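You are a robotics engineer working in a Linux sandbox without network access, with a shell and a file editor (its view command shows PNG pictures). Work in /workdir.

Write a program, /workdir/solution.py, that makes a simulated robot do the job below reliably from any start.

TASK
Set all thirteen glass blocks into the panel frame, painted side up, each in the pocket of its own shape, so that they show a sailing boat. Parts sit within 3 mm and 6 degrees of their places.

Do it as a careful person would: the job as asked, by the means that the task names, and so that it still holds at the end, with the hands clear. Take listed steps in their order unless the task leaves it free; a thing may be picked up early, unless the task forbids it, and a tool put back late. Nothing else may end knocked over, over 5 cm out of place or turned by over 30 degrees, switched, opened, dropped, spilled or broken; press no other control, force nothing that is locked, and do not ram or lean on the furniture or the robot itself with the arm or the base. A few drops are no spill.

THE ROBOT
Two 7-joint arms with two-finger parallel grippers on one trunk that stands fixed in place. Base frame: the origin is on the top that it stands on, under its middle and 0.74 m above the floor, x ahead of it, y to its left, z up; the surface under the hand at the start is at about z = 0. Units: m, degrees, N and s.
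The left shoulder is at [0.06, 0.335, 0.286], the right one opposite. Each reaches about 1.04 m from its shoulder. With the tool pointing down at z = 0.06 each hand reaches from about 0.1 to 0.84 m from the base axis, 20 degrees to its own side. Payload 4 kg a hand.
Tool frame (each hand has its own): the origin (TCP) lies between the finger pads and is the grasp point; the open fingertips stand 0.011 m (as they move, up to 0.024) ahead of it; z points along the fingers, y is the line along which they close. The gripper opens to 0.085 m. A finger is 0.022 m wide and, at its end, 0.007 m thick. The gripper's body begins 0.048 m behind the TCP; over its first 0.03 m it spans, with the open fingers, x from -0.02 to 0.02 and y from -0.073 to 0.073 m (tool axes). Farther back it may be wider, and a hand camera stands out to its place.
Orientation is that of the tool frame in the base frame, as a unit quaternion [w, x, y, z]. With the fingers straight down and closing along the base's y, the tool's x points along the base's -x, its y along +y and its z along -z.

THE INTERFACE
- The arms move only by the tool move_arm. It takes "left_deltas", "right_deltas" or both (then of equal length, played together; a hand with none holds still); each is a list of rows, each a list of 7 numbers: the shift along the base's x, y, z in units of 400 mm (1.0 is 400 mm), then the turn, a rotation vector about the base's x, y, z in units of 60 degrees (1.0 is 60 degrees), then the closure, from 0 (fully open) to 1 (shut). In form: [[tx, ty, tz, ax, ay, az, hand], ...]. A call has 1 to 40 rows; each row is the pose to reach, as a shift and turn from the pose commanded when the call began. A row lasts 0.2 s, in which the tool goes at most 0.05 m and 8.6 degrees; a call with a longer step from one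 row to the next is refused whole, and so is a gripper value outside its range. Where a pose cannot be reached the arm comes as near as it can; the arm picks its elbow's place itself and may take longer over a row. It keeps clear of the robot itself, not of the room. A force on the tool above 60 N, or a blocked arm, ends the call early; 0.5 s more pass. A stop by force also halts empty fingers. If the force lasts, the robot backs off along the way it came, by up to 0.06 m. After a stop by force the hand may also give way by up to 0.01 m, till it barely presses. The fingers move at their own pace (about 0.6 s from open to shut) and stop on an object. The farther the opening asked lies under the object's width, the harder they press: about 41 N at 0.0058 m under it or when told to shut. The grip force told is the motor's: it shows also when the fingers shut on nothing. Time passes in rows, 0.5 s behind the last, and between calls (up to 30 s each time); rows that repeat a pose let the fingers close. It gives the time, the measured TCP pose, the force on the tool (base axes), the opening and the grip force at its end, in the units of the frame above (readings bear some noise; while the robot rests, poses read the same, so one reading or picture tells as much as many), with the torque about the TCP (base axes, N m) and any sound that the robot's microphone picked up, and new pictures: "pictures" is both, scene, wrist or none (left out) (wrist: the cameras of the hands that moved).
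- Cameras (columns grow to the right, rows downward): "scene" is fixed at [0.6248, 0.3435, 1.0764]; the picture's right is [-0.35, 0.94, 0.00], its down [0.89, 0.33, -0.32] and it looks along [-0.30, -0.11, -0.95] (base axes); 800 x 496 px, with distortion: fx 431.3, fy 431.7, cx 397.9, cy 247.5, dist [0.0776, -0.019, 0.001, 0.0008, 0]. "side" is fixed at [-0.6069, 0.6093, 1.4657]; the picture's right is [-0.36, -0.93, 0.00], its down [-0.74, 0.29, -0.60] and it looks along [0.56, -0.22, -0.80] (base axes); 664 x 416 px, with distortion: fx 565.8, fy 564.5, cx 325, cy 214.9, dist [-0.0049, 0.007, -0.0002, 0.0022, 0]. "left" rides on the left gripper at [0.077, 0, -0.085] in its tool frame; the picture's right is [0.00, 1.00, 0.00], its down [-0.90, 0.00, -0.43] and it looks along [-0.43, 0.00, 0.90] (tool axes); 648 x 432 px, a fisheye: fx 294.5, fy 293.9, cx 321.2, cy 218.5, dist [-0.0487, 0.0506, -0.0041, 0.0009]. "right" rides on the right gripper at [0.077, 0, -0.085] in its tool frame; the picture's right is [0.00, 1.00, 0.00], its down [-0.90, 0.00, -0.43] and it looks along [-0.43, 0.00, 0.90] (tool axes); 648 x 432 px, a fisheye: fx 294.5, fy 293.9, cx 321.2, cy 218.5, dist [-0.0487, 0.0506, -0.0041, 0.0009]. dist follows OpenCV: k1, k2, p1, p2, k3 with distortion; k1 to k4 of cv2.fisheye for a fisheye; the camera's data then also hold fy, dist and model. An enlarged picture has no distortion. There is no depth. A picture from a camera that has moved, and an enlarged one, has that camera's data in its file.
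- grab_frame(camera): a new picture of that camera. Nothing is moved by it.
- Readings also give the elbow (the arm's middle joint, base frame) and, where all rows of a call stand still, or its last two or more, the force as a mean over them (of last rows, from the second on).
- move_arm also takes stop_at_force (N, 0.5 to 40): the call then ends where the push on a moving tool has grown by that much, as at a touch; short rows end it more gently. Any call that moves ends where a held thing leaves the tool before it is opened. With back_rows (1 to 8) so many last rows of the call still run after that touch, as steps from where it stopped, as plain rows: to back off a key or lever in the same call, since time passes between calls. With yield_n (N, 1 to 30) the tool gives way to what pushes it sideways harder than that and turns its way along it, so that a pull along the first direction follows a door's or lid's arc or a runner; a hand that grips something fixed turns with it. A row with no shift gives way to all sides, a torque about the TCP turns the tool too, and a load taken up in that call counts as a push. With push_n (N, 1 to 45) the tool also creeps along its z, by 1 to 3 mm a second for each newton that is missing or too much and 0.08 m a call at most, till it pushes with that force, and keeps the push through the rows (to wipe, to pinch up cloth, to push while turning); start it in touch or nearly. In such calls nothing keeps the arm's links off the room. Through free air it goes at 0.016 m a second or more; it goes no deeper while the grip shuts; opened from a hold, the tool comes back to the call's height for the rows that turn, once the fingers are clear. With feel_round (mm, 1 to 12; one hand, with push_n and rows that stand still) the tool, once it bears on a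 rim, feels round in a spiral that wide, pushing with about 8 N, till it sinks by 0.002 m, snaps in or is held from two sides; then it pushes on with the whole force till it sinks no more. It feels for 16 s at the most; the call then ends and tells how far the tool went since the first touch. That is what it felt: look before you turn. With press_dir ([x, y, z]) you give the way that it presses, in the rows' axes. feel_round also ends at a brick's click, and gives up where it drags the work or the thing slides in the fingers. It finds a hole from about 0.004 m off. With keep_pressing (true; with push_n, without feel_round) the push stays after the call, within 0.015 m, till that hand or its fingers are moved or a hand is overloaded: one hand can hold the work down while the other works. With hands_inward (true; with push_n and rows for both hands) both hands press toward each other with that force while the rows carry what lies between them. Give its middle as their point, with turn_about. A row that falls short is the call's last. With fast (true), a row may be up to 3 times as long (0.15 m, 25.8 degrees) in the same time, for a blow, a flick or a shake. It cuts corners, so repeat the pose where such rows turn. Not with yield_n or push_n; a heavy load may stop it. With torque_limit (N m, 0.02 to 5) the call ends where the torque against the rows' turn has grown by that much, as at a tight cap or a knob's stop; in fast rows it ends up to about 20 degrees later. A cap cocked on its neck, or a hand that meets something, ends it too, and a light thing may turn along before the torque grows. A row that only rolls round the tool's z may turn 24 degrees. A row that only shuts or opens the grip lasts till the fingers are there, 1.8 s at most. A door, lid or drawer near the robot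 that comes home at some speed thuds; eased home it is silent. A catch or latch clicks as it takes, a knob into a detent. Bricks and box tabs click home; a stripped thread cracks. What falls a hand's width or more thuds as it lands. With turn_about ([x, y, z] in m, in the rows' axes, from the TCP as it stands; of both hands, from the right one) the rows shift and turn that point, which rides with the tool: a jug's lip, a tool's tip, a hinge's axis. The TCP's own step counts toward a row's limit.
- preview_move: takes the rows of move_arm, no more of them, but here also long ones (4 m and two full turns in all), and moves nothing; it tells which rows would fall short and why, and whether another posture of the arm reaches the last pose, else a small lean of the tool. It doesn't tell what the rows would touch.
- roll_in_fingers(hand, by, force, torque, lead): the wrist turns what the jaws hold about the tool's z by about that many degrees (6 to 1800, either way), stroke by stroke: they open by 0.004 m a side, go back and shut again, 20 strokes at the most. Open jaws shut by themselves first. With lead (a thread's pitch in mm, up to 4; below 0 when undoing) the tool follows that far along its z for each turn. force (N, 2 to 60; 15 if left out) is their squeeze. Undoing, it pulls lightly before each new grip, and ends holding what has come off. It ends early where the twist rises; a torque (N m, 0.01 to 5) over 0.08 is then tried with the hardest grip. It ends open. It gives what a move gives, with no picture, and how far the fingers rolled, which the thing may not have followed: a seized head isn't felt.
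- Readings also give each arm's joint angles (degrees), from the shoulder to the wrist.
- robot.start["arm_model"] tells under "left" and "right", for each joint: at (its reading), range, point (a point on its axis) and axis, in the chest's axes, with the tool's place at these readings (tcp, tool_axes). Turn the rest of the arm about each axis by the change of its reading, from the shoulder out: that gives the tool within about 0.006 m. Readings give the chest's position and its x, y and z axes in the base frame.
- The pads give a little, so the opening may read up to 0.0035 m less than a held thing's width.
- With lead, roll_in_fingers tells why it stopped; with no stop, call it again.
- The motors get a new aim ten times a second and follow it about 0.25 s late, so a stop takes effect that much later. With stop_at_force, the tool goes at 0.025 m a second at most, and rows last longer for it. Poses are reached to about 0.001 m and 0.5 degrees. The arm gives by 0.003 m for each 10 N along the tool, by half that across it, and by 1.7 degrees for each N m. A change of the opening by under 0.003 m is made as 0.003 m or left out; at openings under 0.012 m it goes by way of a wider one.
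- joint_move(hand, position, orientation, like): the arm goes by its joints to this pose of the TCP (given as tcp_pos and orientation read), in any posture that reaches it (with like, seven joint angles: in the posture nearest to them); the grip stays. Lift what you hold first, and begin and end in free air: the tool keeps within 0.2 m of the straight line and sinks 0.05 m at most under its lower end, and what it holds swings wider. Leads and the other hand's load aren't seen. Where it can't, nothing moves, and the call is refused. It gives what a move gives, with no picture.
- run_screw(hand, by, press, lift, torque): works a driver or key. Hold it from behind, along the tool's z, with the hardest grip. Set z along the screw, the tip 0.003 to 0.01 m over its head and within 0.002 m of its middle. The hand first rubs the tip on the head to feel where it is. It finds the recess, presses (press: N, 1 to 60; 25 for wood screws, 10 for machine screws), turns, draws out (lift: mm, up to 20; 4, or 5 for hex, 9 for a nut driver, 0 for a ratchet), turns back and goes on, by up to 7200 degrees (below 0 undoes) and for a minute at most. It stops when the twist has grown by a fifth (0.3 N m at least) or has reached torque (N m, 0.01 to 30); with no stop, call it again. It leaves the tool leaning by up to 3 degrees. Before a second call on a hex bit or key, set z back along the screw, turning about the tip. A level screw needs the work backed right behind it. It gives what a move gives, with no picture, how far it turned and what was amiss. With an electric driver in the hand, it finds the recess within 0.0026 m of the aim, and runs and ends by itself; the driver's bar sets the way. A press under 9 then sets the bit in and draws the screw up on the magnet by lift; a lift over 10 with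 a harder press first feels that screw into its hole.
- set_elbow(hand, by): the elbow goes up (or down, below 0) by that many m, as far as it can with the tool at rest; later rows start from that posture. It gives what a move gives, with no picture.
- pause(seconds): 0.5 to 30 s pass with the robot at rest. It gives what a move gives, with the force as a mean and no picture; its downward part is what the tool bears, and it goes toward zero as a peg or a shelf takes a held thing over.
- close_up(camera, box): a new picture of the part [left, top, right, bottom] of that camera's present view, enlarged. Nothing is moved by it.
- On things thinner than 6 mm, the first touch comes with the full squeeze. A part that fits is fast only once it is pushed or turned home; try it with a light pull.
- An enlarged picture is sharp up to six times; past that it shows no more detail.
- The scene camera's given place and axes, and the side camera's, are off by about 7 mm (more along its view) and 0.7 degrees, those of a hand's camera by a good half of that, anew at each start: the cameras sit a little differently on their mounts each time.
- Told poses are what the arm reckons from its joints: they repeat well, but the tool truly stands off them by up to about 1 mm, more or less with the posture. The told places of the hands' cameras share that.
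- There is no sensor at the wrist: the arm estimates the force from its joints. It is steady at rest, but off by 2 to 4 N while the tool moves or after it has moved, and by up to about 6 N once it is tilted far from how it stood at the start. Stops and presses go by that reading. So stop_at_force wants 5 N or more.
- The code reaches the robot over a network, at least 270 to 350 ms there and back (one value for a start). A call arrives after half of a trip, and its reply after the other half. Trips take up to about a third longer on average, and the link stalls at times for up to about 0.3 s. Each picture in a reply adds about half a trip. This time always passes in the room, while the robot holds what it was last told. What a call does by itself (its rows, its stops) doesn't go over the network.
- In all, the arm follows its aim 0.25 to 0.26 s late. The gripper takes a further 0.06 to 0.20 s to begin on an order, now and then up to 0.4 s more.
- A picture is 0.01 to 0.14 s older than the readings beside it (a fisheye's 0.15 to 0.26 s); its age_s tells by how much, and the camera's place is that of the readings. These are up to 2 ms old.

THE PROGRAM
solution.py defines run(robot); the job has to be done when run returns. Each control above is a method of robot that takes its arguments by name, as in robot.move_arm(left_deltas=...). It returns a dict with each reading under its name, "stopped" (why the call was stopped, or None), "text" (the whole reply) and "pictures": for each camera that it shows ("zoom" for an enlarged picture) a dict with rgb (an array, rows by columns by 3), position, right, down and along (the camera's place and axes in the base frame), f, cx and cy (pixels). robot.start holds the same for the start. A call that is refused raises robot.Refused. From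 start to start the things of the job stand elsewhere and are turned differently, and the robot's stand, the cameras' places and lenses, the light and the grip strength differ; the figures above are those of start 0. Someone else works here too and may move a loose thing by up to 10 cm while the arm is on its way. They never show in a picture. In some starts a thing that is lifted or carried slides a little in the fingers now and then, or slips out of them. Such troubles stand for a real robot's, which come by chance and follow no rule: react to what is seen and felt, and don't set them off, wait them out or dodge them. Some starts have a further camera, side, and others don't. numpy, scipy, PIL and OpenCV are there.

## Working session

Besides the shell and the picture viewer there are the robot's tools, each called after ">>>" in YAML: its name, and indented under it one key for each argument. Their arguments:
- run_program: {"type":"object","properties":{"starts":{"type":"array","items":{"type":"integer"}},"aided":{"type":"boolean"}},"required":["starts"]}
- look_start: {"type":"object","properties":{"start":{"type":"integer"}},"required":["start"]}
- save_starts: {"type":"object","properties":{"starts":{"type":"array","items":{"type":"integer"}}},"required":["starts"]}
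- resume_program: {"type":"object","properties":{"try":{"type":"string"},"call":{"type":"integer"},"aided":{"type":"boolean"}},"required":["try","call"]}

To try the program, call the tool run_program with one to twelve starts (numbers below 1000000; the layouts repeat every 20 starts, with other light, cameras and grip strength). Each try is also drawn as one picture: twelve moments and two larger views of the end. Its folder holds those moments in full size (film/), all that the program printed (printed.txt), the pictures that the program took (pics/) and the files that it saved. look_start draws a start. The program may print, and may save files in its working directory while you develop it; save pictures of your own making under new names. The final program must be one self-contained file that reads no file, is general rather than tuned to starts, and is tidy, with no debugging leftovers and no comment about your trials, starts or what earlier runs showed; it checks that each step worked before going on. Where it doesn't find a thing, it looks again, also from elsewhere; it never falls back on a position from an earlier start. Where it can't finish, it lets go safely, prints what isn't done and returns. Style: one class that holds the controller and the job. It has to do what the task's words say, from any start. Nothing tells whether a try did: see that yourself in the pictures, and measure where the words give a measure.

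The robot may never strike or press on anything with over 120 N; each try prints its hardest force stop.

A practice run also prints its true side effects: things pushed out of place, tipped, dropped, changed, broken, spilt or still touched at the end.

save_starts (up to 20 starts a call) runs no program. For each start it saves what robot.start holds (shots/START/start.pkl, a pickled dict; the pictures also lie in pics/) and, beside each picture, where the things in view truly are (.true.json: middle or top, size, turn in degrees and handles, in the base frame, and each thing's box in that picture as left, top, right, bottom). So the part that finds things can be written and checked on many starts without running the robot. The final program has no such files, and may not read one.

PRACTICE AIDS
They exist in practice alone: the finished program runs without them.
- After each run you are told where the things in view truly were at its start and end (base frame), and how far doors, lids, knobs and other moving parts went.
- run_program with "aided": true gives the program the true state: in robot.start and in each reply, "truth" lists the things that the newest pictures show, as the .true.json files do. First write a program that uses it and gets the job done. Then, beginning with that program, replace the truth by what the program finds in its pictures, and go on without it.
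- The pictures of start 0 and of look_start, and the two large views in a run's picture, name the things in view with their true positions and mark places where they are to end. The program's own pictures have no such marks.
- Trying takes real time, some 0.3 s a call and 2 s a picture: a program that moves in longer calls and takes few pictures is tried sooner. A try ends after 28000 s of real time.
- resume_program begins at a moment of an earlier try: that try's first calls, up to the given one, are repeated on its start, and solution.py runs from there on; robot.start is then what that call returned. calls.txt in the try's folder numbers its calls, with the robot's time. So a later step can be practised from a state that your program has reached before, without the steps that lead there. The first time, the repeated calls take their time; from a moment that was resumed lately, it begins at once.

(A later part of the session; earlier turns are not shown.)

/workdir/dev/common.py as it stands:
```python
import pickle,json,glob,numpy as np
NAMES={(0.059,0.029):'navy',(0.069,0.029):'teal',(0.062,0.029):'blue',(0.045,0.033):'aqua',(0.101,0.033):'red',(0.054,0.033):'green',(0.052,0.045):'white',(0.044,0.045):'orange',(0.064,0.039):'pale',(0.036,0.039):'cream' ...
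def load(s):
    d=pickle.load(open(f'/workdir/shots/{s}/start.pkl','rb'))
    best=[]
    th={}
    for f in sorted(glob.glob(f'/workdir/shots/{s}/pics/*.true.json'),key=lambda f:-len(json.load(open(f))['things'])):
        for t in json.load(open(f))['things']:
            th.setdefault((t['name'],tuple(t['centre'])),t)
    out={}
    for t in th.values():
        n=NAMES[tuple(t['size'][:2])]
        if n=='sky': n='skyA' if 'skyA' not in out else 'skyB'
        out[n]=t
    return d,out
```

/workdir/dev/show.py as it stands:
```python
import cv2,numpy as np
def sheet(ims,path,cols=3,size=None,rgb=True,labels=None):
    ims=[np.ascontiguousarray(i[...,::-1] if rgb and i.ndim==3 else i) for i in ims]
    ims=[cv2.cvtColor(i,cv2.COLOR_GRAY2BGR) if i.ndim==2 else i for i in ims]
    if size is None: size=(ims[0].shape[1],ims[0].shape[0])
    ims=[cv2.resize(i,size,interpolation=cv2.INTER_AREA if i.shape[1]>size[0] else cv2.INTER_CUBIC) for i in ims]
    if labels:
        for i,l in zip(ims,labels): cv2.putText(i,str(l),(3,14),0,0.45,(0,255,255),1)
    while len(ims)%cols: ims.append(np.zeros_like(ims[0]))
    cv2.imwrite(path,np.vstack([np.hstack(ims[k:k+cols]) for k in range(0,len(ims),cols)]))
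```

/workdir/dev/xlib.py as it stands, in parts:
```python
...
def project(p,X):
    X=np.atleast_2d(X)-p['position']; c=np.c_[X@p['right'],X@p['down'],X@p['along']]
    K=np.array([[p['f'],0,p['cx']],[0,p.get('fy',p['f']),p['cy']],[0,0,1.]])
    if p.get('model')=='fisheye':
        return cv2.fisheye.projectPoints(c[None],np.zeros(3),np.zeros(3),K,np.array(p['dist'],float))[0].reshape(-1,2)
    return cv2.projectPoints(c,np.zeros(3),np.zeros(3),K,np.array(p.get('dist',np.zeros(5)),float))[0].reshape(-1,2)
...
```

View /tmp/a.png

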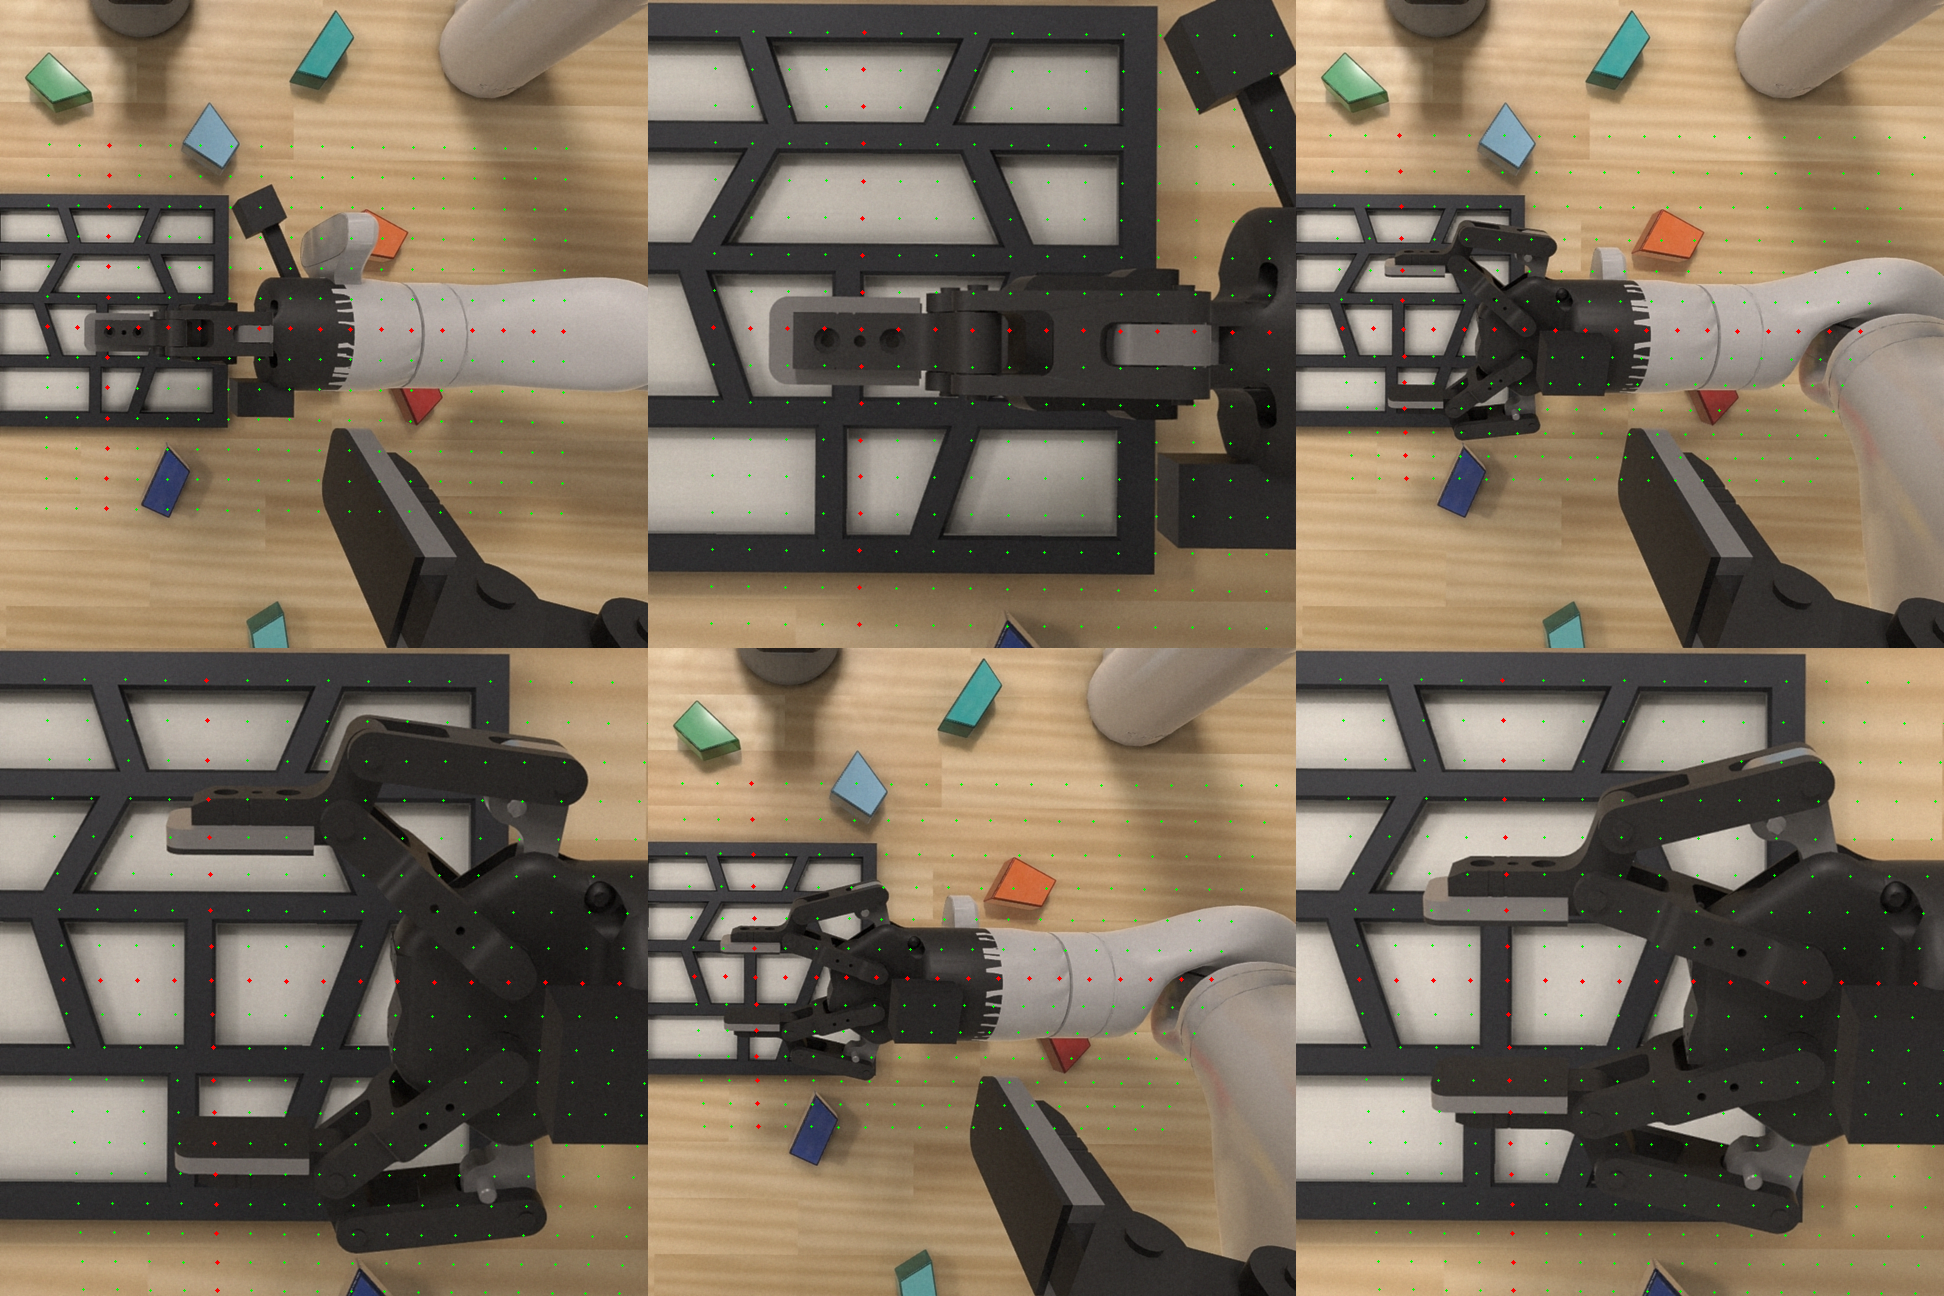

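```bash
cd /workdir/dev; python3 -c "
from common import *; from show import *; from xlib import project
ims=[]
for s,c in [(0,'side'),(6,'side'),(13,'side'),(14,'side'),(18,'side'),(5,'side'),(11,'side'),(9,'side'),(2,'side')]:
    d,th=load(s); p=d['pictures'][c]; im=cv2.resize(p['rgb'],(664,416)); k=664/p['rgb'].shape[1]
    for z in np.arange(0,1.01,.1):
        u=project(p,np.array([0,0,z]))[0]*k; cv2.circle(im,tuple(int(a) for a in u),2,(255,0,0),-1)
    ims.append(im); print(s,p['position'])
sheet(ims,'/tmp/a.png',cols=3)
"
```

```text
0 [-0.6069  0.6093  1.4657]
6 [ 0.412  -0.7565  0.627 ]
13 [0.4055 0.8524 0.6224]
14 [0.9025 0.731  0.887 ]
18 [ 0.4886 -0.9016  0.8937]
5 [ 0.568  -1.0919  0.8056]
11 [-0.2273 -0.4784  0.9001]
9 [-0.4939  0.8235  1.4439]
2 [0.5586 0.5484 0.8484]
```

View /tmp/a.png

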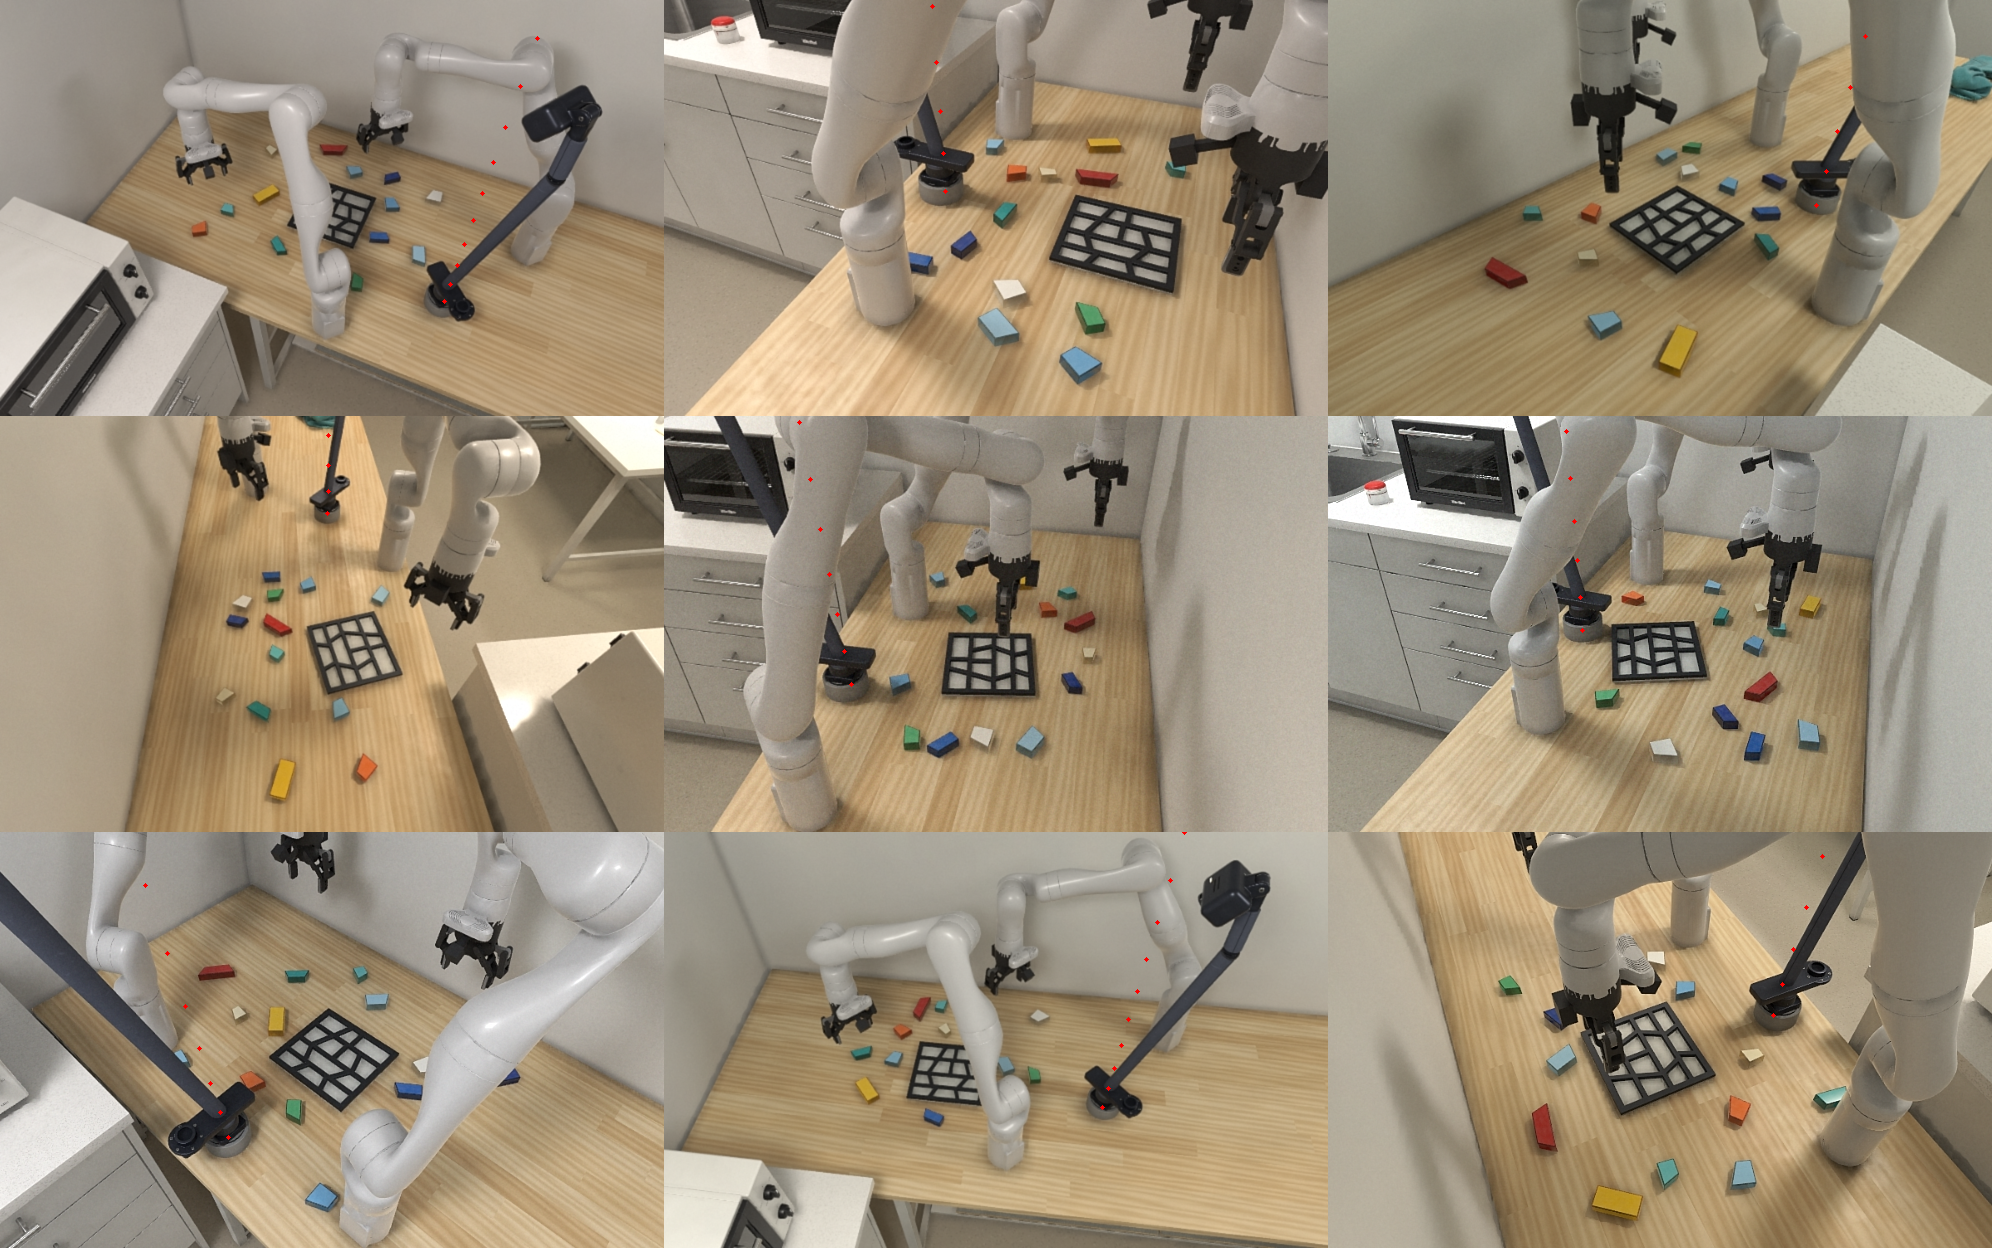

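```bash
cd /workdir/dev; cat > p0_head.py <<'EOF'
"""Sets thirteen glass blocks into the pockets of a panel frame.

The cameras are calibrated on the frame itself. Each block is then found, gripped by its two
parallel sides, measured in the hand over its pocket and lowered into it. A block that no arm
can carry straight to its pocket is first moved to a free place on the table.
Poses are 4 x 4 matrices in the base frame; lengths are metres and angles radians.
"""
import itertools
from types import SimpleNamespace

import cv2
import numpy as np
from scipy.spatial.transform import Rotation

EOF
cat > p1_geo.py <<'EOF'
# ----------------------------------------------------------------------------- the parts

FRAME_HALF = np.array([0.113, 0.107])
FRAME_TOP = 0.015
POCKET_FLOOR = 0.007
CHAMFER_WIDTH, CHAMFER_DEPTH = 0.0015, 0.002
BLOCK_HEIGHT = 0.022
# Distances from the middle line of a bar of the frame.
POCKET_INSET, BLOCK_INSET, PAINT_INSET = 0.006, 0.0065, 0.0077
# The bars' middle lines in mm: each row's lower and upper y, the lower and upper x of its
# cross bars, and the blocks between them.
PATTERN = (
    (-99, -57, ((-47, -29), (41, 27)), ("navy", "teal", "blue")),
    (-57, -11, ((-43, -63), (33, 59)), ("aqua", "red", "green")),
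    (-11, 47, ((-65, -43), (3, 3), (63, 43)), ("left sky", "white", "orange", "right sky")),
    (47, 99, ((-43, -25), (9, 9)), ("pale blue", "cream", "yellow")),
)
PATTERN_HALF_WIDTH = 105


# ----------------------------------------------------------------------------- geometry

def pose(position=(0, 0, 0), turn=(0, 0, 0)):
    """The pose with that position and rotation vector."""
    result = np.eye(4)
    result[:3, :3] = cv2.Rodrigues(np.asarray(turn, float))[0]
    result[:3, 3] = position
    return result


def flat_pose(x, y, z, yaw):
    return pose((x, y, z), (0, 0, yaw))


def inverse(a):
    result = np.eye(4)
    result[:3, :3] = a[:3, :3].T
    result[:3, 3] = -a[:3, 3] @ a[:3, :3]
    return result


def apply(a, points):
    return np.asarray(points) @ a[:3, :3].T + a[:3, 3]


def shifted(a, shift):
    result = a.copy()
    result[:3, 3] += shift
    return result


def turn_of(a):
    return Rotation.from_matrix(a[..., :3, :3]).as_rotvec()


def twist_of(a):
    """Position and rotation vector of a pose, as six numbers."""
    return np.r_[a[:3, 3], turn_of(a)]


def yaw_of(a):
    return np.arctan2(a[1, 0] - a[0, 1], a[0, 0] + a[1, 1])


def tilt_of(a):
    return np.arccos(np.clip(a[2, 2], -1, 1))


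def levelled(a, z):
    return flat_pose(a[0, 3], a[1, 3], z, yaw_of(a))


def wrap(angle):
    return (angle + np.pi) % (2 * np.pi) - np.pi


def at_height(points, z):
    return np.column_stack([points, np.full(len(points), z)])


def inward_normals(polygon):
    edges = np.roll(polygon, -1, 0) - polygon
    return np.column_stack([-edges[:, 1], edges[:, 0]]) / np.linalg.norm(edges, axis=1)[:, None]


def inset(polygon, by):
    """A convex, anticlockwise polygon with every side moved inward."""
    after = inward_normals(polygon)
    before = np.roll(after, 1, 0)
    return polygon + by * (before + after) / (1 + (before * after).sum(1))[:, None]


def depth_inside(polygon, points):
    """How far points lie inside a convex, anticlockwise polygon; negative outside."""
    normals = inward_normals(polygon)
    return (points[..., :2] @ normals.T - (normals * polygon).sum(1)).min(-1)


def outline(polygon, spacing, margin):
    """Points along a polygon's sides, with their inward normals and the numbers of their sides."""
    points, normals, sides = [], [], []
    for side, (a, b, normal) in enumerate(zip(polygon, np.roll(polygon, -1, 0), inward_normals(polygon))):
        length = np.linalg.norm(b - a)
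        along = np.linspace(margin, length - margin, max(3, round(length / spacing)))
        points.append(a + along[:, None] / length * (b - a))
        normals.append(np.tile(normal, (len(along), 1)))
        sides.append(np.full(len(along), side))
    return np.vstack(points), np.vstack(normals), np.concatenate(sides)


def prism(polygon, low, high):
    return np.vstack([at_height(polygon, low), at_height(polygon, high)])


def make_shapes():
    """Each block's outlines. Its own frame lies in the middle of its painted top, x along its row."""
    shapes = {}
    for row, (low, high, bars, names) in enumerate(PATTERN):
        bars = [(-PATTERN_HALF_WIDTH,) * 2, *bars, (PATTERN_HALF_WIDTH,) * 2]
        for name, left, right in zip(names, bars, bars[1:]):
            cell = np.array([(left[0], low), (right[0], low), (right[1], high), (left[1], high)]) / 1000
            body = inset(cell, BLOCK_INSET)
            middle = body.mean(0)
            shapes[name] = SimpleNamespace(
                name=name, row=row, body=body - middle, paint=inset(cell, PAINT_INSET) - middle,
                corners=prism(body - middle, -BLOCK_HEIGHT, 0), width=np.ptp(body[:, 1]),
                radius=np.linalg.norm(body - middle, axis=1).max(), pocket=inset(cell, POCKET_INSET),
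                seat=pose((*middle, POCKET_FLOOR + BLOCK_HEIGHT - FRAME_TOP)))
    return shapes


SHAPES = make_shapes()
# The frame's own frame lies in the middle of its top.
FRAME_OUTLINE = FRAME_HALF * [(-1, -1), (1, -1), (1, 1), (-1, 1)]

EOF
cat > p2_cam.py <<'EOF'

# ----------------------------------------------------------------------------- cameras

def told_pose(picture):
    result = np.eye(4)
    axes = np.column_stack([picture["right"], picture["down"], picture["along"]])
    result[:3, :3] = Rotation.from_matrix(axes).as_matrix()
    result[:3, 3] = picture["position"]
    return result


def lens_of(picture):
    return SimpleNamespace(
        focus=np.array([picture["f"], picture.get("fy", picture["f"])]),
        centre=np.array([picture["cx"], picture["cy"]]), size=np.array(picture["rgb"].shape[1::-1]),
        dist=np.array(picture.get("dist", np.zeros(5)), float), fisheye=picture.get("model") == "fisheye")


def to_pixels(lens, points):
    """Pixels of points given in the camera's frame."""
    x, y, z = np.moveaxis(points, -1, 0)
    k = lens.dist
    if lens.fisheye:
        radius = np.hypot(x, y) + 1e-12
        angle = np.minimum(np.arctan2(radius, z), 1.5)
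        square = angle * angle
        scale = angle * (1 + square * (k[0] + square * (k[1] + square * (k[2] + square * k[3])))) / radius
        x, y = x * scale, y * scale
    else:
        z = np.maximum(z, 1e-3)
        x, y = x / z, y / z
        if k.any():
            square = np.minimum(x * x + y * y, 2)
            scale = 1 + square * (k[0] + square * (k[1] + square * k[4]))
            x, y = (x * scale + 2 * k[2] * x * y + k[3] * (square + 2 * x * x),
                    y * scale + 2 * k[3] * x * y + k[2] * (square + 2 * y * y))
    return np.stack([x, y], -1) * lens.focus + lens.centre


def project(view, points):
    return to_pixels(view.lens, apply(inverse(view.pose), points))


def sample(image, pixels):
    pixels = np.clip(pixels, -100, 5000).astype(np.float32)
    return cv2.remap(image, pixels[..., 0], pixels[..., 1], cv2.INTER_LINEAR)

EOF
cat > lib.py <<'EOF'
import glob,os,pickle,json
for _f in sorted(glob.glob('/workdir/dev/p[0-9]*_*.py')): exec(compile(open(_f).read(),_f,'exec'))
from common import load
from show import sheet
np.set_printoptions(precision=3,suppress=True,linewidth=170)
TN={'skyA':'left sky','skyB':'right sky','pale':'pale blue'}
ORDER=list(SHAPES)
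def tpose(name,t):
    if name=='frame': return flat_pose(*t['centre'][:2],FRAME_TOP,np.radians(t['yaw']))
    b=SHAPES[name].body; c=(b.min(0)+b.max(0))/2
    return flat_pose(*t['centre'][:2],t['foot_top_z'][1],np.radians(t['yaw']))@pose((-c[0],-c[1],0))
def truth(s):
    d,th=load(s)
    return d,{TN.get(n,n):tpose(TN.get(n,n),t) for n,t in th.items()}
def rawview(p): return SimpleNamespace(lens=lens_of(p),pose=told_pose(p),rgb=p['rgb'])
def draw(im,view,poly,T,col=(255,0,255),z=0,k=1):
    pts=outline(poly,0.01,0)[0]; uv=(project(view,apply(T,at_height(pts,z)))+.5)*k-.5
    cv2.polylines(im,[np.round(np.clip(uv,-3000,3000)*16).astype(np.int32)],True,col,1,cv2.LINE_AA,4)
EOF
python3 -c "
from lib import *
for n,s in SHAPES.items(): print(n,np.ptp(s.body,axis=0)*1000,s.body[:,0]*1000)
ims=[]
for s,c in((17,'scene'),(17,'right')):
    d,T=truth(s); v=rawview(d['pictures'][c]); im=cv2.resize(v.rgb,None,fx=1.5,fy=1.5)
    for n,t in T.items():
        if n=='frame':
            for sh in SHAPES.values(): draw(im,v,sh.pocket,t,k=1.5)
        else: draw(im,v,SHAPES[n].paint,t,k=1.5)
    ims.append(im)
sheet(ims,'/tmp/a.png',cols=2,size=(972,620))
"
```

```text
navy [59.642 29.   ] [-26.714  20.5    32.928 -26.714]
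teal [69.124 29.   ] [-35.253  33.872  24.205 -22.824]
blue [62.482 29.   ] [-23.991  28.824  28.824 -33.658]
aqua [45.586 33.   ] [-19.206  26.38   12.032 -19.206]
red [100.946  33.   ] [-35.049  32.897  51.549 -49.397]
green [54.36 33.  ] [-31.843  22.517  22.517 -13.191]
left sky [46.083 45.   ] [-18.774  10.24   27.309 -18.774]
white [52.083 45.   ] [-30.309  21.774  21.774 -13.24 ]
orange [44.383 45.   ] [-18.312  26.071  10.554 -18.312]
right sky [46.383 45.   ] [-11.554  19.312  19.312 -27.071]
pale blue [64.372 39.   ] [-28.811  22.061  35.561 -28.811]
cream [36.372 39.   ] [-21.561  14.811  14.811  -8.061]
yellow [83. 39.] [-41.5  41.5  41.5 -41.5]
```

View /tmp/a.png

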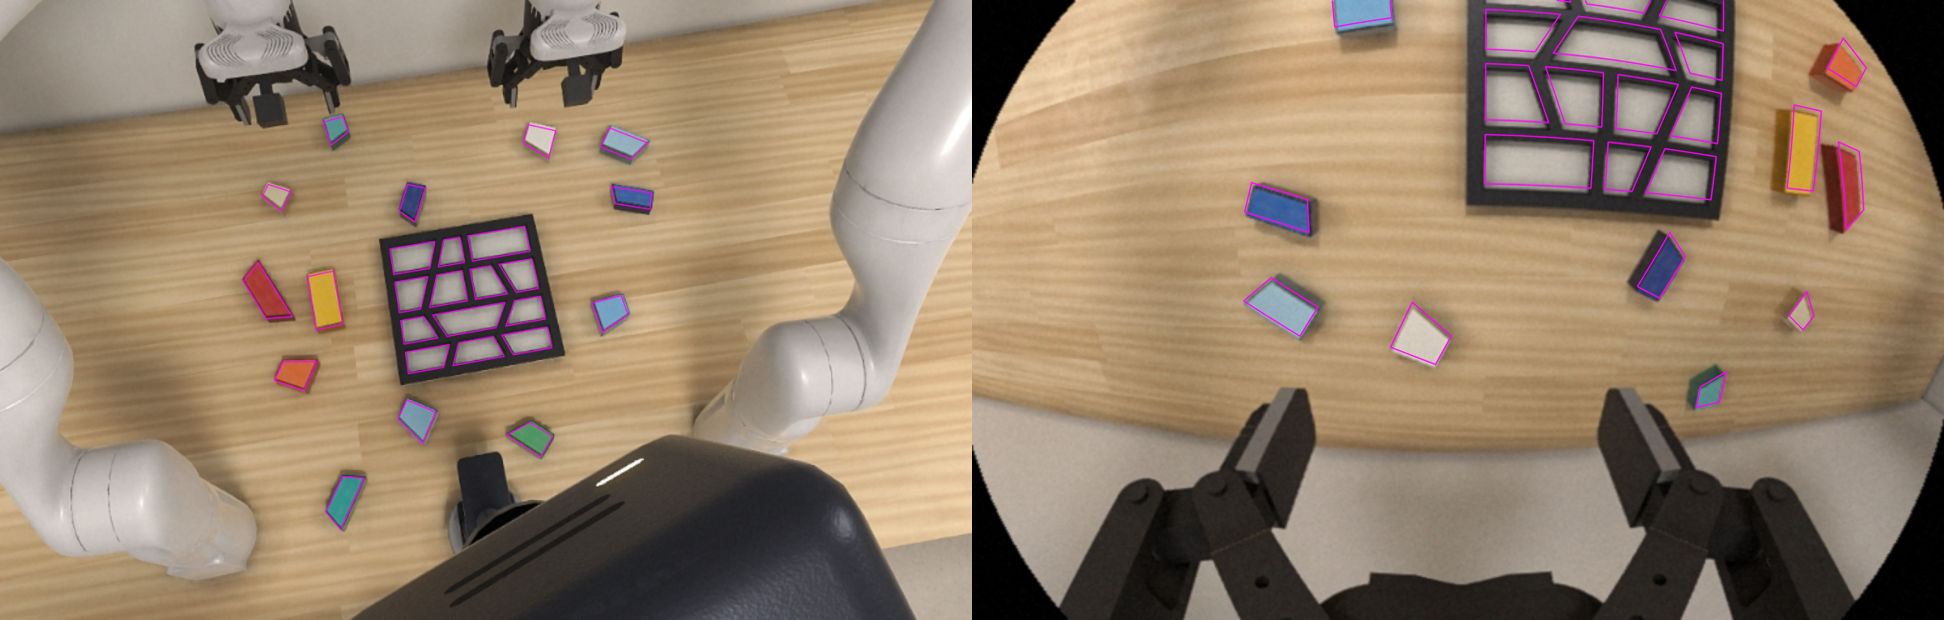

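>>> save_starts:
  starts: [20,21,22,23,24,25,26,27,28,29,30,31,32,33,34,35,36,37,38,39]

```text
shots/20: start.pkl, pics/000_scene.true.json, pics/000_right.true.json, pics/000_left.true.json, pics/000_side.true.json
shots/21: start.pkl, pics/000_scene.true.json, pics/000_right.true.json, pics/000_left.true.json, pics/000_side.true.json
shots/22: start.pkl, pics/000_scene.true.json, pics/000_right.true.json, pics/000_left.true.json, pics/000_side.true.json
shots/23: start.pkl, pics/000_scene.true.json, pics/000_right.true.json, pics/000_left.true.json, pics/000_side.true.json
shots/24: start.pkl, pics/000_scene.true.json, pics/000_right.true.json, pics/000_left.true.json, pics/000_side.true.json
shots/25: start.pkl, pics/000_scene.true.json, pics/000_right.true.json, pics/000_left.true.json, pics/000_side.true.json
shots/26: start.pkl, pics/000_scene.true.json, pics/000_right.true.json, pics/000_left.true.json, pics/000_side.true.json
shots/27: start.pkl, pics/000_scene.true.json, pics/000_right.true.json, pics/000_left.true.json, pics/000_side.true.json
shots/28: start.pkl, pics/000_scene.true.json, pics/000_right.true.json, pics/000_left.true.json, pics/000_side.true.json
shots/29: start.pkl, pics/000_scene.true.json, pics/000_right.true.json, pics/000_left.true.json, pics/000_side.true.json
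shots/30: start.pkl, pics/000_scene.true.json, pics/000_right.true.json, pics/000_left.true.json, pics/000_side.true.json
shots/31: start.pkl, pics/000_scene.true.json, pics/000_right.true.json, pics/000_left.true.json, pics/000_side.true.json
shots/32: start.pkl, pics/000_scene.true.json, pics/000_right.true.json, pics/000_left.true.json, pics/000_side.true.json
shots/33: start.pkl, pics/000_scene.true.json, pics/000_right.true.json, pics/000_left.true.json, pics/000_side.true.json
shots/34: start.pkl, pics/000_scene.true.json, pics/000_right.true.json, pics/000_left.true.json, pics/000_side.true.json
shots/35: start.pkl, pics/000_scene.true.json, pics/000_right.true.json, pics/000_left.true.json, pics/000_side.true.json
shots/36: start.pkl, pics/000_scene.true.json, pics/000_right.true.json, pics/000_left.true.json, pics/000_side.true.json
shots/37: start.pkl, pics/000_scene.true.json, pics/000_right.true.json, pics/000_left.true.json, pics/000_side.true.json
shots/38: start.pkl, pics/000_scene.true.json, pics/000_right.true.json, pics/000_left.true.json, pics/000_side.true.json
shots/39: start.pkl, pics/000_scene.true.json, pics/000_right.true.json, pics/000_left.true.json, pics/000_side.true.json
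```

>>> save_starts:
  starts: [40,41,42,43,44,45,46,47,48,49,50,51,52,53,54,55,56,57,58,59]

```text
shots/40: start.pkl, pics/000_scene.true.json, pics/000_right.true.json, pics/000_left.true.json, pics/000_side.true.json
shots/41: start.pkl, pics/000_scene.true.json, pics/000_right.true.json, pics/000_left.true.json, pics/000_side.true.json
shots/42: start.pkl, pics/000_scene.true.json, pics/000_right.true.json, pics/000_left.true.json, pics/000_side.true.json
shots/43: start.pkl, pics/000_scene.true.json, pics/000_right.true.json, pics/000_left.true.json, pics/000_side.true.json
shots/44: start.pkl, pics/000_scene.true.json, pics/000_right.true.json, pics/000_left.true.json, pics/000_side.true.json
shots/45: start.pkl, pics/000_scene.true.json, pics/000_right.true.json, pics/000_left.true.json, pics/000_side.true.json
shots/46: start.pkl, pics/000_scene.true.json, pics/000_right.true.json, pics/000_left.true.json, pics/000_side.true.json
shots/47: start.pkl, pics/000_scene.true.json, pics/000_right.true.json, pics/000_left.true.json, pics/000_side.true.json
shots/48: start.pkl, pics/000_scene.true.json, pics/000_right.true.json, pics/000_left.true.json, pics/000_side.true.json
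shots/49: start.pkl, pics/000_scene.true.json, pics/000_right.true.json, pics/000_left.true.json, pics/000_side.true.json
shots/50: start.pkl, pics/000_scene.true.json, pics/000_right.true.json, pics/000_left.true.json, pics/000_side.true.json
shots/51: start.pkl, pics/000_scene.true.json, pics/000_right.true.json, pics/000_left.true.json, pics/000_side.true.json
shots/52: start.pkl, pics/000_scene.true.json, pics/000_right.true.json, pics/000_left.true.json, pics/000_side.true.json
shots/53: start.pkl, pics/000_scene.true.json, pics/000_right.true.json, pics/000_left.true.json, pics/000_side.true.json
shots/54: start.pkl, pics/000_scene.true.json, pics/000_right.true.json, pics/000_left.true.json, pics/000_side.true.json
shots/55: start.pkl, pics/000_scene.true.json, pics/000_right.true.json, pics/000_left.true.json, pics/000_side.true.json
shots/56: start.pkl, pics/000_scene.true.json, pics/000_right.true.json, pics/000_left.true.json, pics/000_side.true.json
shots/57: start.pkl, pics/000_scene.true.json, pics/000_right.true.json, pics/000_left.true.json, pics/000_side.true.json
shots/58: start.pkl, pics/000_scene.true.json, pics/000_right.true.json, pics/000_left.true.json, pics/000_side.true.json
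shots/59: start.pkl, pics/000_scene.true.json, pics/000_right.true.json, pics/000_left.true.json, pics/000_side.true.json
```

```bash
cd /workdir/dev; cat > p3_vis.py <<'EOF'

# ----------------------------------------------------------------------------- vision

def make_view(picture, correction):
    """A picture with its corrected camera pose, and its colours as logarithms."""
    rgb = np.asarray(picture["rgb"], np.float32)
    view = SimpleNamespace(lens=lens_of(picture), told=told_pose(picture), rgb=rgb, wood=None)
    view.pose = view.told @ correction
    view.log = np.log(cv2.GaussianBlur(rgb, (0, 0), 0.7) + 8)
    view.open = np.ones(rgb.shape[:2], np.uint8)
    if view.lens.fisheye:
        view.open = cv2.erode((rgb.max(2) > 3).astype(np.uint8), np.ones((5, 5), np.uint8))
    return view


def hide(view, corners, margin=3):
    """Marks the part of a view that a convex body covers."""
    local = apply(inverse(view.pose), corners)
    if view.lens.fisheye:
        local = ((local[:, None] + local[None]) / 2).reshape(-1, 3)
    local = local[local[:, 2] > 0.005]
    if len(local) >= 3:
        hull = cv2.convexHull(np.clip(to_pixels(view.lens, local), -9000, 9000).astype(np.int32))
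        cv2.fillConvexPoly(view.open, hull, 0)
        cv2.polylines(view.open, [hull], True, 0, 2 * margin)


def is_open(view, pixels):
    return sample(view.open, np.atleast_2d(pixels)[None] if pixels.ndim < 3 else pixels) > 0


def top_view(view, low, high, z, step):
    """The view's colours as seen from above on a level plane. Rows run along y, columns along x."""
    xs, ys = np.arange(low[0], high[0], step), np.arange(low[1], high[1], step)
    grid = np.stack([*np.meshgrid(xs, ys), np.full((len(ys), len(xs)), z)], -1).astype(np.float32)
    local = apply(inverse(view.pose).astype(np.float32), grid)
    pixels = to_pixels(view.lens, local)
    seen = (local[..., 2] > 0.3 * np.linalg.norm(local, axis=-1)) & (sample(view.open, pixels) > 0)
    seen &= ((pixels > 1) & (pixels < view.lens.size - 2)).all(-1)
    return SimpleNamespace(log=sample(view.log, pixels), seen=seen, low=np.asarray(low), step=step, z=z,
                           grid=grid)


def tones(log):
    """Brightness, warmth and greenness of logarithmic colours."""
    red, green, blue = np.moveaxis(log, -1, 0)
    return np.stack([(red + green + blue) / 3, red - blue, green - (red + blue) / 2], -1)


def wood_tone(view):
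    """The tones of the table in a view, or None where it shows too little of it."""
    colours = tones(view.log[::4, ::4][view.open[::4, ::4] > 0])
    colours = colours[(colours[:, 0] > 4) & (colours[:, 1] > 0.2) & (colours[:, 1] < 1.1)
                      & (np.abs(colours[:, 2] - 0.05) < 0.2)]
    if len(colours) < 300:
        return None
    warm = np.percentile(colours[:, 1], 80)
    return np.median(colours[np.abs(colours[:, 1] - warm) < 0.1], 0)


def fill(image, polygon, value):
    cv2.fillConvexPoly(image, np.round(polygon * 16).astype(np.int32), value, cv2.LINE_8, 4)


def turned(polygon, angle):
    return polygon @ np.array([[np.cos(angle), np.sin(angle)], [-np.sin(angle), np.cos(angle)]])


def best_match(image, top, draw, radius, angles):
    """Where a drawn pattern answers best in a top view: its score and its pose."""
    half = int(radius / top.step) + 2
    padded = cv2.copyMakeBorder(image, half, half, half, half, cv2.BORDER_CONSTANT, value=0)
    best = (-np.inf, None)
    for angle in angles:
        pattern = np.zeros((2 * half + 1,) * 2, np.float32)
        draw(pattern, lambda polygon: turned(polygon, angle) / top.step + half)
        for part in (pattern > 0, pattern < 0):
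            pattern[part] /= np.abs(pattern[part]).sum()
        _, score, _, place = cv2.minMaxLoc(cv2.matchTemplate(padded, pattern, cv2.TM_CCORR))
        if score > best[0]:
            best = (score, flat_pose(*(top.low + np.array(place) * top.step), top.z, angle))
    return best


def search_frame(view, low, high, angles):
    """The frame's rough pose in a view, from its dark lattice, and how well it stands out (0 to 1)."""
    def draw(pattern, place):
        fill(pattern, place(inset(FRAME_OUTLINE, -0.012)), -1)
        fill(pattern, place(inset(FRAME_OUTLINE, 0.002)), 1)
        for shape in SHAPES.values():
            fill(pattern, place(inset(shape.pocket, 0.002)), -1)

    top = top_view(view, low, high, FRAME_TOP, 0.004)
    dark = np.clip((view.wood[0] - 0.45 - tones(top.log)[..., 0]) / 0.4, 0, 1) - 0.5
    return best_match((dark * top.seen).astype(np.float32), top, draw, 0.18, angles)


def find_edges(view, pixels, across, reach, weights):
    """The strongest rise in brightness along each given direction: its offset and its strength."""
    steps = np.arange(-reach - 1.5, reach + 1.6, 0.5)
    along = across[:, ::-1] * [1, -1]
    line = pixels[:, None] + across[:, None] * steps[:, None]
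    profile = sum(sample(view.rgb, line + along[:, None] * side) for side in (-2, -1, 0, 1, 2)) / 5
    profile = cv2.GaussianBlur(np.einsum("ijk,ik->ij", profile, weights), (5, 1), 1.0)
    slope = profile[:, 2:] - profile[:, :-2]
    steps = steps[1:-1]
    rows = np.arange(len(slope))
    peak = (slope * (1 - 0.4 * (steps / steps[-1]) ** 2))[:, 1:-1].argmax(1) + 1
    before, at, after = slope[rows, peak - 1], slope[rows, peak], slope[rows, peak + 1]
    offset = steps[peak] + 0.25 * np.clip((before - after) / np.minimum(before - 2 * at + after, -1e-6), -2, 2)
    return offset, np.where((peak > 1) & (peak < len(steps) - 2), at, 0)


def fit_edges(view, start, edges, spread, reach, contrast, by_colour=False):
    """Refines a thing's pose on edges that get brighter along their normals.

    `edges` gives points, normals and group numbers in the thing's frame for a camera position
    there. `spread` is how far the pose may plausibly lie from `start`, as a twist.
    """
    to_camera, current, spread = inverse(view.pose), start, np.asarray(spread, float)
    fit = SimpleNamespace(pose=start, support=0.0, count=0, error=np.inf, groups={})
    for fraction in (1, 0.7, 0.4, 0.2, 0):
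        relative = to_camera @ current
        points, normals, groups = edges(inverse(relative)[:3, 3])
        pixels, stepped, beside = (to_pixels(view.lens, apply(relative, points + 1e-3 * shift))
                                   for shift in (0, normals, np.cross(normals, (0, 0, 1))))
        across = (beside - pixels)[:, ::-1] * [1, -1]
        across /= np.linalg.norm(across, axis=1)[:, None] + 1e-9
        scale = ((stepped - pixels) * across).sum(1) * 1e3
        across *= np.where(scale < 0, -1, 1)[:, None]
        keep = ((pixels > 4) & (pixels < view.lens.size - 5)).all(1) & is_open(view, pixels)[0]
        if keep.sum() < 12:
            return fit
        points, pixels, across, groups = points[keep], pixels[keep], across[keep], groups[keep]
        window = float(np.clip(fraction * reach * np.median(np.abs(scale[keep])), 2, 40))
        weights = np.ones((len(points), 3))
        if by_colour:
            weights = sample(view.rgb, (pixels + across * (window + 2))[None])[0] ** 2 + 1
        offset, strength = find_edges(view, pixels, across, window, weights / weights.sum(1)[:, None])
        found, clear = pixels + across * offset[:, None], strength > contrast
        tolerance = max(0.5, window / 5)
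        for _ in range(3):
            relative = to_camera @ current
            pixels = to_pixels(view.lens, apply(relative, points))
            miss = ((found - pixels) * across).sum(1)
            nudges = np.concatenate([np.broadcast_to(np.eye(3)[:, None], (3, len(points), 3)),
                                     np.cross(np.eye(3)[:, None], points)]) * 1e-5
            slopes = ((to_pixels(view.lens, apply(relative, points + nudges)) - pixels) * across).sum(-1) * 1e5
            trust = clear / (1 + (miss / tolerance) ** 2) / (2 * tolerance) ** 2
            step = np.linalg.solve((slopes * trust) @ slopes.T + np.diag(spread ** -2),
                                   slopes @ (trust * miss) - twist_of(inverse(start) @ current) / spread ** 2)
            current = current @ pose(step[:3], step[3:])
    good = clear & (np.abs(miss) < 0.9)
    return SimpleNamespace(
        pose=current, support=good.mean(), count=int(good.sum()),
        error=np.sqrt(np.mean(miss[good] ** 2)) if good.any() else np.inf,
        groups={int(group): good[groups == group].mean() for group in np.unique(groups)})


def fit_frame(view, start, spread, reach, filled=()):
    """The frame's pose from the rims of its empty pockets and from its outer edges."""
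    rim = outline(FRAME_OUTLINE, 0.004, 0.006)
    pockets = [outline(shape.pocket, 0.005, 0.005) for name, shape in SHAPES.items() if name not in filled]

    def edges(camera):
        averted = ((camera[:2] - rim[0]) * rim[1]).sum(1) > 0
        parts = [(at_height(rim[0], 0)[averted], at_height(-rim[1], 0)[averted], rim[2][averted])]
        for points, normals, sides in pockets:
            slant = ((camera[:2] - points) * normals).sum(1) / camera[2]
            at_top = slant < -CHAMFER_WIDTH / CHAMFER_DEPTH
            z = np.where(slant > 0, POCKET_FLOOR - FRAME_TOP, np.where(at_top, 0, -CHAMFER_DEPTH))
            points = points - CHAMFER_WIDTH * normals * at_top[:, None]
            parts.append((np.column_stack([points, z]), at_height(normals, 0), sides + 4))
        return tuple(np.concatenate(part) for part in zip(*parts))

    return fit_edges(view, start, edges, spread, reach, contrast=8)


def fit_paint(view, shape, start, spread, reach):
    """A block's pose from the edges of its painted top."""
    points, normals, sides = outline(shape.paint, 0.0015, 0.003)
    edges = at_height(points, 0), at_height(normals, 0), sides
    return fit_edges(view, start, lambda camera: edges, spread, reach, contrast=3, by_colour=True)

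EOF
cat > t_frame.py <<'EOF'
from lib import *
import time
out={}
for s in range(60):
    d,T=truth(s); o=[]
    for c,p in d['pictures'].items():
        t0=time.time(); v=make_view(p,np.eye(4)); v.wood=wood_tone(v)
        sc,F=search_frame(v,(0,-.6),(.9,.8),np.radians(np.arange(0,360,4)))
        f=fit_frame(v,F,[.02,.02,.008,.012,.012,.1],0.006)
        e=twist_of(inverse(T['frame'])@f.pose); ok=np.hypot(*e[:2])<.05 and abs(e[5])<.06
        o.append(f'{c[:2]} {sc:.2f} {f.support:.2f} {"ok " if ok else "BAD"}')
        if ok and f.support>.5: out[s,c]=inverse(v.told)@T['frame']@inverse(f.pose)@v.told
    if s<20 or 'BAD' in o[0]: print(s,' | '.join(o),'%.1f'%(time.time()-t0))
pickle.dump(out,open('corr.pkl','wb'))
EOF
time python3 t_frame.py
```

```text
0 sc 0.74 1.00 ok  | ri 0.79 1.00 ok  | le 0.74 0.99 ok  | si 0.44 0.56 ok  0.3
1 sc 0.80 1.00 ok  | ri 0.66 0.95 ok  | le 0.63 0.95 ok  | si 0.77 1.00 ok  0.2
2 sc 0.82 1.00 ok  | ri 0.78 0.95 ok  | le 0.51 0.98 ok  | si 0.67 0.88 ok  0.2
3 sc 0.80 1.00 ok  | ri 0.57 0.94 ok  | le 0.39 0.85 ok  | si 0.70 0.95 ok  0.2
4 sc 0.71 0.94 ok  | ri 0.86 1.00 ok  | le 0.74 0.97 ok  | si 0.82 0.99 ok  0.2
5 sc 0.76 0.93 ok  | ri 0.16 0.08 BAD | le 0.30 0.88 ok  | si 0.74 0.96 ok  0.2
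6 sc 0.90 0.98 ok  | ri 0.72 0.97 ok  | le 0.79 0.98 ok  | si 0.80 0.97 ok  0.2
7 sc 0.78 0.96 ok  | ri 0.76 0.92 ok  | le 0.23 0.53 ok  | si 0.80 0.99 ok  0.2
8 sc 0.84 1.00 ok  | ri 0.46 0.94 ok  | le 0.53 0.99 ok  | si 0.78 1.00 ok  0.2
9 sc 0.77 0.97 ok  | ri 0.71 0.96 ok  | le 0.75 0.98 ok  | si 0.63 0.87 ok  0.2
10 sc 0.75 0.99 ok  | ri 0.81 0.83 ok  | le 0.82 0.99 ok  | si 0.71 0.81 ok  0.2
11 sc 0.82 1.00 ok  | ri 0.45 0.97 ok  | le 0.49 0.92 ok  | si 0.78 1.00 ok  0.2
12 sc 0.69 1.00 ok  | ri 0.77 0.98 ok  | le 0.76 0.99 ok  | si 0.55 0.77 ok  0.2
13 sc 0.86 1.00 ok  | ri 0.65 0.99 ok  | le 0.73 0.99 ok  | si 0.79 0.97 ok  0.2
14 sc 0.70 0.98 ok  | ri 0.81 0.99 ok  | le 0.75 1.00 ok  | si 0.72 1.00 ok  0.2
15 sc 0.63 1.00 ok  | ri 0.81 0.96 ok  | le 0.86 1.00 ok  | si 0.83 0.97 ok  0.2
16 sc 0.87 1.00 ok  | ri 0.65 0.94 ok  | le 0.67 0.91 ok  | si 0.79 0.97 ok  0.2
17 sc 0.80 1.00 ok  | ri 0.60 0.99 ok  | le 0.60 0.94 ok  | si 0.76 0.96 ok  0.2
18 sc 0.43 0.54 ok  | ri 0.82 0.96 ok  | le 0.34 0.78 ok  | si 0.81 0.98 ok  0.2
19 sc 0.41 0.61 ok  | ri 0.75 0.94 ok  | le 0.78 0.99 ok  | si 0.75 0.95 ok  0.2
real	0m50.388s
user	0m47.893s
sys	0m0.537s
```

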